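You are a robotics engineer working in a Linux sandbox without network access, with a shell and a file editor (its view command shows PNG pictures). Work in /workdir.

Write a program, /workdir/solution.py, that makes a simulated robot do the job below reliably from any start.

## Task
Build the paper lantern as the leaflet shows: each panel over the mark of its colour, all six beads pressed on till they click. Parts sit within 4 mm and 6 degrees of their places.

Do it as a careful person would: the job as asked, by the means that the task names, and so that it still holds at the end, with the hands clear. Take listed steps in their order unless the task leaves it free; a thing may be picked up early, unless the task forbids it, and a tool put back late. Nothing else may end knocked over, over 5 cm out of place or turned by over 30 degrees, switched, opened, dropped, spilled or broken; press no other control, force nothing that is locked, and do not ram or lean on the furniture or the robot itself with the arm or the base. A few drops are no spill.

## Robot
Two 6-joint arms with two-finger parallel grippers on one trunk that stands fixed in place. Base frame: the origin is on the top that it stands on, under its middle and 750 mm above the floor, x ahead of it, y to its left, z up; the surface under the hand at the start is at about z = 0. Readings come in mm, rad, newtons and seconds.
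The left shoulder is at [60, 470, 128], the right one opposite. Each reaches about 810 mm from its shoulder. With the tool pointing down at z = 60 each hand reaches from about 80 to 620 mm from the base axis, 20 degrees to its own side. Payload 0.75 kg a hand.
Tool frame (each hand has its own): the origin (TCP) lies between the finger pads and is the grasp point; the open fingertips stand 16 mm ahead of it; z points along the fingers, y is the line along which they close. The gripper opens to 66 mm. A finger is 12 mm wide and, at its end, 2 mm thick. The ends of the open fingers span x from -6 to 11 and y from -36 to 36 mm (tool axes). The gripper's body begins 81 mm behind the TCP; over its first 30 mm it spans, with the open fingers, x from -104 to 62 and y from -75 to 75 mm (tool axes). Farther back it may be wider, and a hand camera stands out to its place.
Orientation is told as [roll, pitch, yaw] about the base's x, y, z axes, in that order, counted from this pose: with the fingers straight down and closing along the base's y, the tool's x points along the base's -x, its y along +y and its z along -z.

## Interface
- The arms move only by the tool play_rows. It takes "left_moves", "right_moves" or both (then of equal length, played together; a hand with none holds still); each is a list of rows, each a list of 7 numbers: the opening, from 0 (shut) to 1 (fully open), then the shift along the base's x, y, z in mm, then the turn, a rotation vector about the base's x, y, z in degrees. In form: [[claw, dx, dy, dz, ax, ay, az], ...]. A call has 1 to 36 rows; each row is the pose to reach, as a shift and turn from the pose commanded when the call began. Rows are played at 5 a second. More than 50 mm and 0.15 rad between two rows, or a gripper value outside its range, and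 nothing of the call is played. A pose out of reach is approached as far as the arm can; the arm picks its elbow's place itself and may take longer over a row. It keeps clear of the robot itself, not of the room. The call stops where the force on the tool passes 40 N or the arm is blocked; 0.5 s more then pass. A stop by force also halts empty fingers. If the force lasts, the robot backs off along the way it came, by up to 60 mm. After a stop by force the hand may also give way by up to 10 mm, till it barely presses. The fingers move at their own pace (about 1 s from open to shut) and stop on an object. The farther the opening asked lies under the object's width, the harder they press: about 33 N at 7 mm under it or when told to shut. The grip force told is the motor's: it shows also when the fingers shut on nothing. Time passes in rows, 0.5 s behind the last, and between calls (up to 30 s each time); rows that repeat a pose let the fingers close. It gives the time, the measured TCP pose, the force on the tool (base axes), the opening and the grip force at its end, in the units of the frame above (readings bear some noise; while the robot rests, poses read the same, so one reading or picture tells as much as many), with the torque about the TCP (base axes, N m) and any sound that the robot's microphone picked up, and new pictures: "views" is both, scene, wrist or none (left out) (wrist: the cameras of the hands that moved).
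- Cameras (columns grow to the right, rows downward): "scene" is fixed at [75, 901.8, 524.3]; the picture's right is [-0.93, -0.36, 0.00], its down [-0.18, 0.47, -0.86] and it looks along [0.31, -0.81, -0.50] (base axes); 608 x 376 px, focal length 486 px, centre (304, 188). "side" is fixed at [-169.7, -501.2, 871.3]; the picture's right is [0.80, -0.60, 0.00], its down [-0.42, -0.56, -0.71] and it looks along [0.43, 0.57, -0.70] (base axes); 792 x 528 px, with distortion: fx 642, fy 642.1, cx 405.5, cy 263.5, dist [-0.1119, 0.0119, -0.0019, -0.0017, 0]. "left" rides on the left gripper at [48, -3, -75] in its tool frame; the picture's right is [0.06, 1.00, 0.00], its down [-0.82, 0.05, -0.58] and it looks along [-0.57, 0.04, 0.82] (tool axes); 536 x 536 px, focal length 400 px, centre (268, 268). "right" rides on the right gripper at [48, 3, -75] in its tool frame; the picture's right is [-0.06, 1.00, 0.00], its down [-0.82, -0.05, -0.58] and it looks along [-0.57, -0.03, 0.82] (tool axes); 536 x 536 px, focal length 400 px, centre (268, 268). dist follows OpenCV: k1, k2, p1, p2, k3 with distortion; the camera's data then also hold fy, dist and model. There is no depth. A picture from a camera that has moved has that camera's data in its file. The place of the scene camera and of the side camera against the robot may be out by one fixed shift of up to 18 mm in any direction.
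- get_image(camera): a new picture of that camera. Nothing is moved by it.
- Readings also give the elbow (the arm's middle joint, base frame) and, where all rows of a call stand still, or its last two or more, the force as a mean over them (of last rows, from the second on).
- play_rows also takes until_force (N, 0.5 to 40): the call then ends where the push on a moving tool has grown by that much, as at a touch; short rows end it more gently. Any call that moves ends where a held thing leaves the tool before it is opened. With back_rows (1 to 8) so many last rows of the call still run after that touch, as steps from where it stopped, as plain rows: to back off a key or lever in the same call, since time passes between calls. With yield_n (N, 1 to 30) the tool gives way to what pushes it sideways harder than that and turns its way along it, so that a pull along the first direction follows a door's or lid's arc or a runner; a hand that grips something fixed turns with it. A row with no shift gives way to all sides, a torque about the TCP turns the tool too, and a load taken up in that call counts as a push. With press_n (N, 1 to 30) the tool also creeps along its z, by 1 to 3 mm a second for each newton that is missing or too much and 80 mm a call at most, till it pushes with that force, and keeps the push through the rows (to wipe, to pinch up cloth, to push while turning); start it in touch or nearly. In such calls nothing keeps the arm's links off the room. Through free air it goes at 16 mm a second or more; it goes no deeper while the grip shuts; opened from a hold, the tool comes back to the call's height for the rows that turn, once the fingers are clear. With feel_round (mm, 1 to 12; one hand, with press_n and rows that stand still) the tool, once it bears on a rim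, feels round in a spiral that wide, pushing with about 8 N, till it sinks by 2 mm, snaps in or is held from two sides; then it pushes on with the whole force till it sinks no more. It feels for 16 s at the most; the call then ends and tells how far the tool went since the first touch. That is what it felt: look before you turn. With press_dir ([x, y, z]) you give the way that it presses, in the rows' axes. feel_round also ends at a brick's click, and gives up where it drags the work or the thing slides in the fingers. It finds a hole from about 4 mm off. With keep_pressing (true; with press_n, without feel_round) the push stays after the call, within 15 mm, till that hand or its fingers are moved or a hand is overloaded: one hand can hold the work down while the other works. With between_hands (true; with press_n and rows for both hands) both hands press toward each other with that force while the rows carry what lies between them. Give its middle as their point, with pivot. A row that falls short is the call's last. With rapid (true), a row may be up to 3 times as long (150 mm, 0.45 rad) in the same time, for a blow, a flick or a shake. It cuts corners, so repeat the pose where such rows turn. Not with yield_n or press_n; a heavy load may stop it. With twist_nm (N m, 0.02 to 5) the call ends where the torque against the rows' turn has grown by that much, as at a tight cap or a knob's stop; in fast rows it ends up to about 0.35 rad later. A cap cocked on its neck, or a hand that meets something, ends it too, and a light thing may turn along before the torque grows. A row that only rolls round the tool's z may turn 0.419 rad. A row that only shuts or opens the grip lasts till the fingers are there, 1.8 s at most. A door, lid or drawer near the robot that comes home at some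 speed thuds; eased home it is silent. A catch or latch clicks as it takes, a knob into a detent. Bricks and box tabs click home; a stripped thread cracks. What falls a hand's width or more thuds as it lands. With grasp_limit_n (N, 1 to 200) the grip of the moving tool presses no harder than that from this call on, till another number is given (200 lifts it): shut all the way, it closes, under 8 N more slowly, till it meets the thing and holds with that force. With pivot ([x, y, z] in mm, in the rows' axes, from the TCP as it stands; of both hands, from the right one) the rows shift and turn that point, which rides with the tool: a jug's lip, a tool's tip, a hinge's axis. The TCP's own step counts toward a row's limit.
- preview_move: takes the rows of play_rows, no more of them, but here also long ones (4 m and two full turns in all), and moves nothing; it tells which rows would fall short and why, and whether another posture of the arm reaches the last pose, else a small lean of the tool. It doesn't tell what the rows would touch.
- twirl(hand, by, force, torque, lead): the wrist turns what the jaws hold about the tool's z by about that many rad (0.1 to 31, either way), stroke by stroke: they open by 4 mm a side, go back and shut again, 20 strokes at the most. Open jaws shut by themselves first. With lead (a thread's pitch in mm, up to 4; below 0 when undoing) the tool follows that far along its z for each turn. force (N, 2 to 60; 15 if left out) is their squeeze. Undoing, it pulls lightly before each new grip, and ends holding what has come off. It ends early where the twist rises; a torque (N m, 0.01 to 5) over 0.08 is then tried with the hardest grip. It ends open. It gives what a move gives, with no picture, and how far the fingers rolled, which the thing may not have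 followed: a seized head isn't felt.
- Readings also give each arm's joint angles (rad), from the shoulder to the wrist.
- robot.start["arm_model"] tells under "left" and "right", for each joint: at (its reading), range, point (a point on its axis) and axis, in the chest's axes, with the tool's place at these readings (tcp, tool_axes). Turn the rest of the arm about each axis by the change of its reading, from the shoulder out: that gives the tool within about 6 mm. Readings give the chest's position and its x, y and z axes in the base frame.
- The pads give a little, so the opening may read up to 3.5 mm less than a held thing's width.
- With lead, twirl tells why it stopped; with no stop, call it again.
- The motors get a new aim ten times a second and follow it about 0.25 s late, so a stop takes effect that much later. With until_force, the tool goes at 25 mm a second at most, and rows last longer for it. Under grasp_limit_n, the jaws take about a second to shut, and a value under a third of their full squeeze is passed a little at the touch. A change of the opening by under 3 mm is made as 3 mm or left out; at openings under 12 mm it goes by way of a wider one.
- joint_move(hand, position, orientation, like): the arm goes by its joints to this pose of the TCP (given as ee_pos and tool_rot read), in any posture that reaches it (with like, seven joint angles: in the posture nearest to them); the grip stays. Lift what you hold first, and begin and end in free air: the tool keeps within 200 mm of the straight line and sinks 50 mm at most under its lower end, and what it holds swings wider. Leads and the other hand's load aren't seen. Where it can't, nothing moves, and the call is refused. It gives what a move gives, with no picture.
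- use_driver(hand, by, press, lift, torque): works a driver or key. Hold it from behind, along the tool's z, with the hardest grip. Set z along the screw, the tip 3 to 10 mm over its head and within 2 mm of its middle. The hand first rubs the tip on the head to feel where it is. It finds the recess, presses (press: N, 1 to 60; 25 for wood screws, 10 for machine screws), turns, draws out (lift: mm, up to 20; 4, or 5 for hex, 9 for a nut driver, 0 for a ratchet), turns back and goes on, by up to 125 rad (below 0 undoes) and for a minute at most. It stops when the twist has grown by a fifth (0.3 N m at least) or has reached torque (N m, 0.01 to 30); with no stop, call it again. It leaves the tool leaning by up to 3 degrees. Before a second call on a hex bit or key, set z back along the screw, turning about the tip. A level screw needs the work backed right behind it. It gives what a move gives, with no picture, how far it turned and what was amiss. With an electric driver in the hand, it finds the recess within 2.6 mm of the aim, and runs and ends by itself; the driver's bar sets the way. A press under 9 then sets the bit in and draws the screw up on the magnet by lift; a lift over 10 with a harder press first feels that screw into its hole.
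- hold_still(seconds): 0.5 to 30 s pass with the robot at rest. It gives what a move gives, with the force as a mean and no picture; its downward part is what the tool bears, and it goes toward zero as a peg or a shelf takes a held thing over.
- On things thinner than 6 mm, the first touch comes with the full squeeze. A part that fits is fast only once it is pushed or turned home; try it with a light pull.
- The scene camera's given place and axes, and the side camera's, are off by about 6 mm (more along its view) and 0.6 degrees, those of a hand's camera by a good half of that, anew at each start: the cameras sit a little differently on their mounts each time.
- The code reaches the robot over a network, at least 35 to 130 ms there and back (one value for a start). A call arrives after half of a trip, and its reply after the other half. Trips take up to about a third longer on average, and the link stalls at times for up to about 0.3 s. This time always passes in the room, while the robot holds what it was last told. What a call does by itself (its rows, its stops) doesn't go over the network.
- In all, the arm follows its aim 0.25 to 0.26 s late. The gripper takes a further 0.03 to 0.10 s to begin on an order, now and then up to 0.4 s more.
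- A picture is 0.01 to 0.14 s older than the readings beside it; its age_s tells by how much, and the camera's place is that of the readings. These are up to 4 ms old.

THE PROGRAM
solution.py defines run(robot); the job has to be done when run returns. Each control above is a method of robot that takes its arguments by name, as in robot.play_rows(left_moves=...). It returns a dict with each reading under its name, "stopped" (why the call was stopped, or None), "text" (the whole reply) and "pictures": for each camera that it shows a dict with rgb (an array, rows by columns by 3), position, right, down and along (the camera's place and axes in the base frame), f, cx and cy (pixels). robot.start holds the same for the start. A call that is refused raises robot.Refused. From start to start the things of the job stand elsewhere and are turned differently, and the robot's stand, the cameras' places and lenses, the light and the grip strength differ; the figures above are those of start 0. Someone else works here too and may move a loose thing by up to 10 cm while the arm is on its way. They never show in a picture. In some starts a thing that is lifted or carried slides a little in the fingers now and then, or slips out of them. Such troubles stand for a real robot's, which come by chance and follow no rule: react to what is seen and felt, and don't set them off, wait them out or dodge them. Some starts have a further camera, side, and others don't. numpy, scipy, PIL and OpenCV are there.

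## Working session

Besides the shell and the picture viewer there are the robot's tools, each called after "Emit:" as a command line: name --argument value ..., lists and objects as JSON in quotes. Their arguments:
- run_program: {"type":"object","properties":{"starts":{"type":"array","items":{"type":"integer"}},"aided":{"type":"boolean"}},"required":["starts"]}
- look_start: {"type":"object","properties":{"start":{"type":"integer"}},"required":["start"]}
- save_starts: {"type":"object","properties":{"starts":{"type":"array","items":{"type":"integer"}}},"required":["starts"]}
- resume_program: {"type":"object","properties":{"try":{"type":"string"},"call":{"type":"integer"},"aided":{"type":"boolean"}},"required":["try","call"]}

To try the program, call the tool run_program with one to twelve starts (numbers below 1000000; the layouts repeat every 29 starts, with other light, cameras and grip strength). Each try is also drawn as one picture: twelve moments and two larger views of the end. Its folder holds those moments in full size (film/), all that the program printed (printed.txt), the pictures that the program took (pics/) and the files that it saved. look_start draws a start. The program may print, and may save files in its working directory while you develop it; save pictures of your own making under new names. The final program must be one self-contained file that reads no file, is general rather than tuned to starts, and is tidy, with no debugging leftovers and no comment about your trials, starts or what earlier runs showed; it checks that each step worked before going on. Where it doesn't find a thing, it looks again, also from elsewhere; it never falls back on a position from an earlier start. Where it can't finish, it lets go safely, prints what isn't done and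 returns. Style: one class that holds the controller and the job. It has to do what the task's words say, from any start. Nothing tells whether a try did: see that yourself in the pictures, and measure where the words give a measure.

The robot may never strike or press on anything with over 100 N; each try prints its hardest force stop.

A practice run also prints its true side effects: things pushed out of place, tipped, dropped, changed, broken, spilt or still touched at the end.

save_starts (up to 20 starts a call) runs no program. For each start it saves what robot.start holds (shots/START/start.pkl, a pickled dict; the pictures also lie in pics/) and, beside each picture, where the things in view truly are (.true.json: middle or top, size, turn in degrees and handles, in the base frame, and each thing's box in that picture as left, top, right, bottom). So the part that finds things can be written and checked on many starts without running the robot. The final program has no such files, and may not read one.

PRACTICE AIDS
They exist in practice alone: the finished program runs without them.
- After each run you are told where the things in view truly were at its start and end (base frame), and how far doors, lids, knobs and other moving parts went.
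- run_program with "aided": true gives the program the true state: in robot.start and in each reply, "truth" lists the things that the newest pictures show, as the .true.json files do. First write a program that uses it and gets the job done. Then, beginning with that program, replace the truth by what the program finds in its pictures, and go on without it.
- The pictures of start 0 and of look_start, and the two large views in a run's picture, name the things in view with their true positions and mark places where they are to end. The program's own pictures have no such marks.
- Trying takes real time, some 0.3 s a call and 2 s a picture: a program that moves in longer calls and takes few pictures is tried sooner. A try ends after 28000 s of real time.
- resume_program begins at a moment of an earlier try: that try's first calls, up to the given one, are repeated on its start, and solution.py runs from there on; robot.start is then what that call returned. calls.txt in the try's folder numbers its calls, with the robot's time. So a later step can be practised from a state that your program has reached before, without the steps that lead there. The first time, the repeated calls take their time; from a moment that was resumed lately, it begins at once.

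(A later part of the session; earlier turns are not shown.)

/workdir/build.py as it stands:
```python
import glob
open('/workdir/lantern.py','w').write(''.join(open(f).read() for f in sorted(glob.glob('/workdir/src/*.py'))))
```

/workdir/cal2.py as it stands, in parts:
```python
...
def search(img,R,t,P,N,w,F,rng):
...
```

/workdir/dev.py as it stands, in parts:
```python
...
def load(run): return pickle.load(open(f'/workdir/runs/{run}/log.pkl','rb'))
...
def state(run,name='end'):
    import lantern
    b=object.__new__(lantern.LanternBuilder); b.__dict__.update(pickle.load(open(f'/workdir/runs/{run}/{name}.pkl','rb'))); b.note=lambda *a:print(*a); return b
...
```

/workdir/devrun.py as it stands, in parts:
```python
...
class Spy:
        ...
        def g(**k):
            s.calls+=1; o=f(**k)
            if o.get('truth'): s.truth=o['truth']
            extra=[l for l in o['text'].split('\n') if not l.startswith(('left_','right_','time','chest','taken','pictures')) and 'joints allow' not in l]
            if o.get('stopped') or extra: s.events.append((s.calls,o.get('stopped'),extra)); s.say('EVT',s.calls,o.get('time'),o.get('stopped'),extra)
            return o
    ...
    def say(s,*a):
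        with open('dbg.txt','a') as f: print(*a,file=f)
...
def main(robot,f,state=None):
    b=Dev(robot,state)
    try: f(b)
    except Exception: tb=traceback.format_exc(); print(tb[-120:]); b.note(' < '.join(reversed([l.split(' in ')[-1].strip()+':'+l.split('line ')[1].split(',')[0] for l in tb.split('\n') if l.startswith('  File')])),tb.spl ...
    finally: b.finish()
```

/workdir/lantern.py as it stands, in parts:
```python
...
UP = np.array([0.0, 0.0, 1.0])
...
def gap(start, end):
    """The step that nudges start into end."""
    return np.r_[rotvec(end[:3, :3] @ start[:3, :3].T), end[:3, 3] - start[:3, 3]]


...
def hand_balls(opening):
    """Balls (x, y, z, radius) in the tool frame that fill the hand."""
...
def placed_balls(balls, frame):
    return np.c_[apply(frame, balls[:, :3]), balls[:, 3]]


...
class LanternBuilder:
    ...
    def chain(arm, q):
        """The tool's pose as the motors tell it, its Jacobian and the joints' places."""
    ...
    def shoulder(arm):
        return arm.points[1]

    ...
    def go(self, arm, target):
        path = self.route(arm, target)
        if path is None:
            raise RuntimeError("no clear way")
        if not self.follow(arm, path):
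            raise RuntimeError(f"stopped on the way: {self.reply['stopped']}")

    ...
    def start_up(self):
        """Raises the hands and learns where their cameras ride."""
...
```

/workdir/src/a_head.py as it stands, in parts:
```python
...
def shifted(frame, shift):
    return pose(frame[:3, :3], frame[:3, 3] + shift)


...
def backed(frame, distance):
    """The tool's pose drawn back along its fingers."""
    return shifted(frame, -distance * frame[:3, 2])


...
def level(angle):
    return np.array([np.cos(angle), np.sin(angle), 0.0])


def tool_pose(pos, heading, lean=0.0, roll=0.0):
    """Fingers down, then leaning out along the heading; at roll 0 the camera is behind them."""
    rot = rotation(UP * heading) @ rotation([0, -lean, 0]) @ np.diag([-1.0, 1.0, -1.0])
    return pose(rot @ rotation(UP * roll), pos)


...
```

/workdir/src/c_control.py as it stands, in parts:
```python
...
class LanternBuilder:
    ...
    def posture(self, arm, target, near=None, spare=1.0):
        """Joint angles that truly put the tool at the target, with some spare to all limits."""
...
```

```bash
cd /workdir; cat > t7.py <<'E'
from dev import *
from lantern import *
O=load('019_start8'); b=state('019_start8'); L=b.left
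bad=np.array(['body' in o[2] for o in O]); S=b.shoulder(L)
print(O[int(np.argmax(bad))][2][:400]); print(O[int(np.argmax(bad))][4]); print(O[int(np.argmin(bad))][2][:300], O[int(np.argmin(bad))][4])
rows=[]
for o,x in zip(O,bad):
    q=o[0]; T,_,J=b.chain(L,q); B=placed_balls(hand_balls(28),T); r=np.hypot(*(B[:,:2]-S[:2]).T)-B[:,3]
    rows.append((x,r.min(),np.hypot(*(T[:2,3]-S[:2])),T[2,3],np.degrees(np.arccos(-T[2,2])),np.hypot(*(J[4][:2]-S[:2])),q[1],q[2],q[4],q[5]))
R=np.array(rows); np.set_printoptions(precision=1)
for lo in range(50,170,10):
    m=(R[:,1]>=lo)&(R[:,1]<lo+10); print('ball r',lo,m.sum(),R[m,0].sum())
for lo in range(100,200,10):
    m=(R[:,2]>=lo)&(R[:,2]<lo+10); print('tcp r',lo,m.sum(),R[m,0].sum())
print(R[~bad][np.argsort(R[~bad,2])][:10])
import json,glob
for n in range(29):
    T={}
    for f in glob.glob(f'shots/{n}/pics/*.true.json'):
        for t in json.load(open(f))['things']:
            if 'bead' in t['name'] or 'candle' in t['name']: T[tuple(t['centre'])]=t
    print(n,len(T),[(t['name'][-4:],int(np.hypot(c[0]-60,c[1]-470)),int(c[2]),t.get('tilt',0)) for c,t in T.items() if t.get('tilt',0)>3 or np.hypot(c[0]-60,c[1]-470)<175])
E
python3 t7.py
```

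```text
left hand would fall short: row 5, 6 (row 5: the arm would meet the robot's body; short by 23.0 mm and 0.244 rad; no clear posture reaches the last pose from here)
{'stopped': None, 'left hand would fall short': "row 5, 6 (row 5: the arm would meet the robot's body; short by 23.0 mm and 0.244 rad; no clear posture reaches the last pose from here)", 'truth': [{'name': 'lantern base', 'centre': [280.0, 165.0, 20.0], 'size': [204.0, 177.0, 40.0], 'yaw': -83.0, 'tilt': 0, 'foot_top_z': [0.0, 40.0]}, {'name': 'bamboo post', 'centre': [470.0, 505.0, 90.0], 'size': [12.0, 12.0, 164.0], 'yaw': -90.0, 'tilt': 0, 'foot_top_z': [8.0, 172.0]}, {'name': 'bamboo post', 'centre': [470.0, 430.0, 90.0], 'size': [12.0, 12.0, 164.0], 'yaw': -90.0, 'tilt': 0, 'foot_top_z': [8.0, 172.0]}, {'name': 'bamboo post', 'centre': [470.0, 355.0, 90.0], 'size': [12.0, 12.0, 164.0], 'yaw': -90.0, 'tilt': 0, 'foot_top_z': [8.0, 172.0]}, {'name': 'bamboo post', 'centre': [410.0, 505.0, 90.0], 'size': [12.0, 12.0, 164.0], 'yaw': -90.0, 'tilt': 0, 'foot_top_z': [8.0, 172.0]}, {'name': 'bamboo post', 'centre': [410.0, 430.0, 90.0], 'size': [12.0, 12.0, 164.0], 'yaw': -90.0, 'tilt': 0, 'foot_top_z': [8.0, 172.0]}, {'name': 'bamboo post', 'centre': [410.0, 355.0, 90.0], 'size': [12.0, 12.0, 164.0], 'yaw': -90.0, 'tilt': 0, 'foot_top_z': [8.0, 172.0]}, {'name': 'battery candle', 'centre': [256.0, 355.0, 42.0], 'size': [38.0, 37.0, 68.0], 'yaw': -167.0, 'tilt': 0, 'foot_top_z': [8.0, 76.0]}, {'name': 'lantern roof', 'centre': [181.0, -109.0, 30.0], 'size': [196.0, 170.0, 44.0], 'yaw': 174.0, 'tilt': 0, 'foot_top_z': [8.0, 52.0]}, {'name': 'red lantern panel', 'centre': [474.0, -77.0, 84.0], 'size': [61.0, 12.0, 152.0], 'yaw': -93.0, 'tilt': 1, 'foot_top_z': [8.0, 160.0]}, {'name': 'yellow lantern panel',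 'centre': [428.0, -75.0, 84.0], 'size': [61.0, 12.0, 152.0], 'yaw': -93.0, 'tilt': 1, 'foot_top_z': [8.0, 160.0]}, {'name': 'green lantern panel', 'centre': [383.0, -73.0, 84.0], 'size': [61.0, 12.0, 152.0], 'yaw': -93.0, 'tilt': 1, 'foot_top_z': [8.0, 160.0]}, {'name': 'red lantern panel', 'centre': [424.0, -165.0, 84.0], 'size': [61.0, 12.0, 152.0], 'yaw': -93.0, 'tilt': 1, 'foot_top_z': [8.0, 160.0]}, {'name': 'yellow lantern panel', 'centre': [378.0, -163.0, 84.0], 'size': [61.0, 12.0, 152.0], 'yaw': -93.0, 'tilt': 1, 'foot_top_z': [8.0, 160.0]}, {'name': 'green lantern panel', 'centre': [470.0, -167.0, 84.0], 'size': [61.0, 12.0, 152.0], 'yaw': -93.0, 'tilt': 1, 'foot_top_z': [8.0, 160.0]}, {'name': 'gold bead', 'centre': [316.0, 572.0, 9.0], 'size': [18.0, 18.0, 19.0], 'yaw': -57.0, 'tilt': 124, 'foot_top_z': [-6.0, 24.0]}]}
every row is in reach {'stopped': None, 'every row is in reach': '', 'truth': [{'name': 'lantern base', 'centre': [280.0, 165.0, 20.0], 'size': [204.0, 177.0, 40.0], 'yaw': -83.0, 'tilt': 0, 'foot_top_z': [0.0, 40.0]}, {'name': 'bamboo post', 'centre': [470.0, 505.0, 90.0], 'size': [12.0, 12.0, 164.0], 'yaw': -90.0, 'tilt': 0, 'foot_top_z': [8.0, 172.0]}, {'name': 'bamboo post', 'centre': [470.0, 430.0, 90.0], 'size': [12.0, 12.0, 164.0], 'yaw': -90.0, 'tilt': 0, 'foot_top_z': [8.0, 172.0]}, {'name': 'bamboo post', 'centre': [470.0, 355.0, 90.0], 'size': [12.0, 12.0, 164.0], 'yaw': -90.0, 'tilt': 0, 'foot_top_z': [8.0, 172.0]}, {'name': 'bamboo post', 'centre': [410.0, 505.0, 90.0], 'size': [12.0, 12.0, 164.0], 'yaw': -90.0, 'tilt': 0, 'foot_top_z': [8.0, 172.0]}, {'name': 'bamboo post', 'centre': [410.0, 430.0, 90.0], 'size': [12.0, 12.0, 164.0], 'yaw': -90.0, 'tilt': 0, 'foot_top_z': [8.0, 172.0]}, {'name': 'bamboo post', 'centre': [410.0, 355.0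, 90.0], 'size': [12.0, 12.0, 164.0], 'yaw': -90.0, 'tilt': 0, 'foot_top_z': [8.0, 172.0]}, {'name': 'battery candle', 'centre': [256.0, 355.0, 42.0], 'size': [38.0, 37.0, 68.0], 'yaw': -167.0, 'tilt': 0, 'foot_top_z': [8.0, 76.0]}, {'name': 'lantern roof', 'centre': [181.0, -109.0, 30.0], 'size': [196.0, 170.0, 44.0], 'yaw': 174.0, 'tilt': 0, 'foot_top_z': [8.0, 52.0]}, {'name': 'red lantern panel', 'centre': [474.0, -77.0, 84.0], 'size': [61.0, 12.0, 152.0], 'yaw': -93.0, 'tilt': 1, 'foot_top_z': [8.0, 160.0]}, {'name': 'yellow lantern panel', 'centre': [428.0, -75.0, 84.0], 'size': [61.0, 12.0, 152.0], 'yaw': -93.0, 'tilt': 1, 'foot_top_z': [8.0, 160.0]}, {'name': 'green lantern panel', 'centre': [383.0, -73.0, 84.0], 'size': [61.0, 12.0, 152.0], 'yaw': -93.0, 'tilt': 1, 'foot_top_z': [8.0, 160.0]}, {'name': 'red lantern panel', 'centre': [424.0, -165.0, 84.0], 'size': [61.0, 12.0, 152.0], 'yaw': -93.0, 'tilt': 1, 'foot_top_z': [8.0, 160.0]}, {'name': 'yellow lantern panel', 'centre': [378.0, -163.0, 84.0], 'size': [61.0, 12.0, 152.0], 'yaw': -93.0, 'tilt': 1, 'foot_top_z': [8.0, 160.0]}, {'name': 'green lantern panel', 'centre': [470.0, -167.0, 84.0], 'size': [61.0, 12.0, 152.0], 'yaw': -93.0, 'tilt': 1, 'foot_top_z': [8.0, 160.0]}, {'name': 'gold bead', 'centre': [316.0, 572.0, 9.0], 'size': [18.0, 18.0, 19.0], 'yaw': -57.0, 'tilt': 124, 'foot_top_z': [-6.0, 24.0]}]}
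ball r 50 29 28.0
ball r 60 38 35.0
ball r 70 32 29.0
ball r 80 42 33.0
ball r 90 27 24.0
ball r 100 18 14.0
ball r 110 24 8.0
ball r 120 9 2.0
ball r 130 11 0.0
ball r 140 2 0.0
ball r 150 4 0.0
ball r 160 3 0.0
tcp r 100 20 20.0
tcp r 110 28 28.0
tcp r 120 25 25.0
tcp r 130 33 30.0
tcp r 140 32 28.0
tcp r 150 24 19.0
tcp r 160 28 13.0
tcp r 170 29 12.0
tcp r 180 22 4.0
tcp r 190 7 2.0
[[  0.   85.7 136.4  73.2  20.  197.9  -0.4   2.5   1.3  -2.7]
 [  0.  119.4 136.8  31.9  37.8 256.8   0.    2.4   1.3  -0.1]
 [  0.  118.8 138.   24.8  38.  255.    0.1   2.4   1.3  -0.1]
 [  0.   85.9 145.8  70.7   3.6 157.8  -0.5   2.6   1.1  -0.2]
 [  0.   87.  145.9  70.6   3.7 157.9  -0.5   2.6   1.1   0.3]
 [  0.   87.  148.6  70.7   3.6 160.6  -0.5   2.6   1.1   0.1]
 [  0.   71.4 149.5  70.8   3.6 161.2  -0.5   2.6   1.1   2.6]
 [  0.  131.6 151.2  24.8  38.  266.7   0.1   2.4   1.3  -0.1]
 [  0.   89.4 151.5  25.3   3.6 163.6  -0.4   2.7   0.9   0. ]
 [  0.  123.3 154.   21.4  20.1 217.4  -0.1   2.6   1.1   0.3]]
0 2 []
1 2 [('ndle', 287, 37, 15)]
2 2 [('ndle', 161, 42, 0)]
3 2 []
4 2 []
5 2 [('ndle', 148, 42, 0)]
6 2 [('ndle', 136, 42, 0)]
7 2 []
8 2 [('bead', 275, 9, 124)]
9 2 [('ndle', 230, 37, 15)]
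10 2 [('ndle', 167, 42, 0)]
11 2 []
12 2 [('bead', 124, 9, 86)]
13 2 [('ndle', 165, 42, 0), ('bead', 159, 18, 0)]
14 2 [('bead', 169, 18, 0)]
15 2 []
16 2 []
17 2 [('ndle', 288, 19, 90)]
18 2 [('ndle', 169, 42, 0)]
19 2 []
20 2 [('ndle', 162, 42, 0), ('bead', 261, 9, 86)]
21 2 []
22 2 []
23 2 []
24 2 []
25 2 [('ndle', 241, 37, 14)]
26 2 [('ndle', 164, 42, 0)]
27 2 [('bead', 373, 9, 86)]
28 2 []
```

```bash
cd /workdir; cat > solution.py <<'E'
import sys; sys.path.insert(0,'/workdir')
from devrun import *
import re
def job(b):
    L,R=b.left,b.right
    b.start_up(); b.go(L,tool_pose((300,470,260),0))
    S=b.shoulder(L)*(1,1,0); out=[]
    for a,z,op in ((-.4,9,.45),(0,9,.3),(.5,17,.45)):
      for hd in (0,45,90):
        for roll in (0,90,-90,168):
          line=[]
          for lean in (0,15,30,45,55,65):
            rs=np.arange(190,95,-3.5)
            Ts=[backed(tool_pose(S+r*level(a)+UP*z,a+np.radians(hd),-np.radians(lean),np.radians(roll)),12) for r in rs]
            q=b.posture(L,shifted(Ts[0],40*level(a)+60*UP),spare=0)
            if q is None: line.append('  - '); continue
            first=b.chain(L,L.command)[0]; P=[b.chain(L,x)[0] for x in np.linspace(L.command,q,6)[1:]]
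            rows=[[op,*g[3:].tolist(),*np.degrees(g[:3]).tolist()] for g in (gap(first,T) for T in P+Ts)]
            o=b.robot._r.preview_move(left_moves=rows); t=o.get('left hand would fall short')
            if not t: line.append('  ok'); continue
            k=int(re.search(r'row (\d+)',t).group(1))-6
            line.append(('%3d'%rs[k] if k>=0 else 'way')+('b' if 'body' in t else 'j'))
          b.robot.say(a,z,op,'hd',hd,'roll',roll,line)
def run(robot): main(robot,job)
E
python3 build.py
```

```text
(no output)
```

Emit:
run_program --starts '[12]' --aided true

```text
start 12: the program ran to its end; ended at 37 s after 220 calls; force stops 0; side effects: none; picture: runs/026_start12/film.png
truly, at the start (base frame, mm): lantern base middle [295.0, 192.0, 20.0], turned -88.0 degrees; bamboo post middle [470.0, 505.0, 90.0], turned -90.0 degrees; bamboo post middle [470.0, 430.0, 90.0], turned -90.0 degrees; bamboo post middle [470.0, 355.0, 90.0], turned -90.0 degrees; bamboo post middle [410.0, 505.0, 90.0], turned -90.0 degrees; bamboo post middle [410.0, 430.0, 90.0], turned -90.0 degrees; bamboo post middle [410.0, 355.0, 90.0], turned -90.0 degrees; battery candle middle [290.0, 438.0, 42.0], turned -21.0 degrees; lantern roof middle [224.0, -154.0, 30.0], turned 170.0 degrees; red lantern panel middle [481.0, -59.0, 84.0], turned -88.0 degrees; yellow lantern panel middle [435.0, -60.0, 84.0], turned -88.0 degrees; green lantern panel middle [389.0, -62.0, 84.0], turned -88.0 degrees; red lantern panel middle [438.0, -150.0, 84.0], turned -88.0 degrees; yellow lantern panel middle [392.0, -152.0, 84.0], turned -88.0 degrees; green lantern panel middle [484.0, -149.0, 84.0], turned -88.0 degrees; gold bead middle [177.0, 513.0, 9.0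], turned 95.0 degrees
truly, at the end (base frame, mm): lantern base middle [295.0, 192.0, 20.0], turned -88.0 degrees; bamboo post middle [470.0, 505.0, 90.0], turned -90.0 degrees; bamboo post middle [470.0, 430.0, 90.0], turned -90.0 degrees; bamboo post middle [470.0, 355.0, 90.0], turned -90.0 degrees; bamboo post middle [410.0, 505.0, 90.0], turned -90.0 degrees; bamboo post middle [410.0, 430.0, 90.0], turned -90.0 degrees; bamboo post middle [410.0, 355.0, 90.0], turned -90.0 degrees; battery candle middle [290.0, 438.0, 42.0], turned -21.0 degrees; lantern roof middle [224.0, -154.0, 30.0], turned 170.0 degrees; red lantern panel middle [481.0, -59.0, 84.0], turned -88.0 degrees; yellow lantern panel middle [435.0, -60.0, 84.0], turned -88.0 degrees; green lantern panel middle [389.0, -62.0, 84.0], turned -88.0 degrees; red lantern panel middle [438.0, -150.0, 84.0], turned -88.0 degrees; yellow lantern panel middle [392.0, -152.0, 84.0], turned -88.0 degrees; green lantern panel middle [484.0, -149.0, 84.0], turned -88.0 degrees; gold bead middle [177.0, 513.0, 9.0], turned 95.0 degrees
```

```bash
cd /workdir; cat runs/026_start12/dbg.txt | tr -d "',[]"; python3 -c "
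import pickle;s=pickle.load(open('shots/12/start.pkl','rb'));print(s['chest position'],s['arm_model']['left']['point'][:2])"
```

```text
-0.4 9 0.45 hd 0 roll 0 134b 116b 109b 106b 102b  95b
-0.4 9 0.45 hd 0 roll 90 172b 155b 144b 141b 137b 130b
-0.4 9 0.45 hd 0 roll -90 172b 155b 144b 141b 137b 134b
-0.4 9 0.45 hd 0 roll 168 wayj wayj wayj wayj wayj wayj
-0.4 9 0.45 hd 45 roll 0 169b 148b 134b 127b 123b 116b
-0.4 9 0.45 hd 45 roll 90 172b 162b 144b 141b 137b 134b
-0.4 9 0.45 hd 45 roll -90 172b 158b 144b 134b 130b 130b
-0.4 9 0.45 hd 45 roll 168 172b 155b 141b 134b 130b 123b
-0.4 9 0.45 hd 90 roll 0 172b 172b 169b 169b 165b 162b
-0.4 9 0.45 hd 90 roll 90 134b 141b 151b 151b 148b 141b
-0.4 9 0.45 hd 90 roll -90   -  141b 137b 183b 183b 172b
-0.4 9 0.45 hd 90 roll 168 172b 169b 169b 165b 165b 158b
0 9 0.3 hd 0 roll 0 134b 116b 109b 106b  99b  95b
0 9 0.3 hd 0 roll 90 169b 151b 137b 134b 130b 123b
0 9 0.3 hd 0 roll -90 169b 151b 137b 134b 127b 123b
0 9 0.3 hd 0 roll 168 141b 123b 113b 109b 106b 102b
0 9 0.3 hd 45 roll 0 169b 158b 144b 137b 134b 130b
0 9 0.3 hd 45 roll 90 169b 151b 134b 130b 127b 123b
0 9 0.3 hd 45 roll -90 165b 151b 134b 127b 123b 120b
0 9 0.3 hd 45 roll 168 169b 158b 144b 137b 134b 130b
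0 9 0.3 hd 90 roll 0 169b 169b 179b 179b 172b 165b
0 9 0.3 hd 90 roll 90 134b 134b 162b 158b 151b 144b
0 9 0.3 hd 90 roll -90   -  wayj wayj wayj wayj wayj
0 9 0.3 hd 90 roll 168 169b 172b 179b 176b 172b 165b
0.5 17 0.45 hd 0 roll 0 130b 113b 113b 109b 109b 106b
0.5 17 0.45 hd 0 roll 90 172b 155b 148b 141b 137b 134b
0.5 17 0.45 hd 0 roll -90 172b 158b 148b 141b 137b 134b
0.5 17 0.45 hd 0 roll 168 141b 120b 116b 113b 109b 109b
0.5 17 0.45 hd 45 roll 0 172b 158b 144b 141b 137b 137b
0.5 17 0.45 hd 45 roll 90 172b 158b 144b 141b 137b 134b
0.5 17 0.45 hd 45 roll -90 169b 158b 144b 134b 130b 130b
0.5 17 0.45 hd 45 roll 168 176b 162b 144b 141b 141b 137b
0.5 17 0.45 hd 90 roll 0 172b 172b 172b 169b 165b 162b
0.5 17 0.45 hd 90 roll 90 130b 134b 134b 144b 134b 134b
0.5 17 0.45 hd 90 roll -90   -  wayj wayj wayj wayj wayj
0.5 17 0.45 hd 90 roll 168 176b 172b 169b 165b 162b 162b
7 t7 v2 CHECKPOINT end
[0.0, -0.1, 128.1] [[60.0, 470.0, -48.0], [60.0, 470.0, 0.0]]
```

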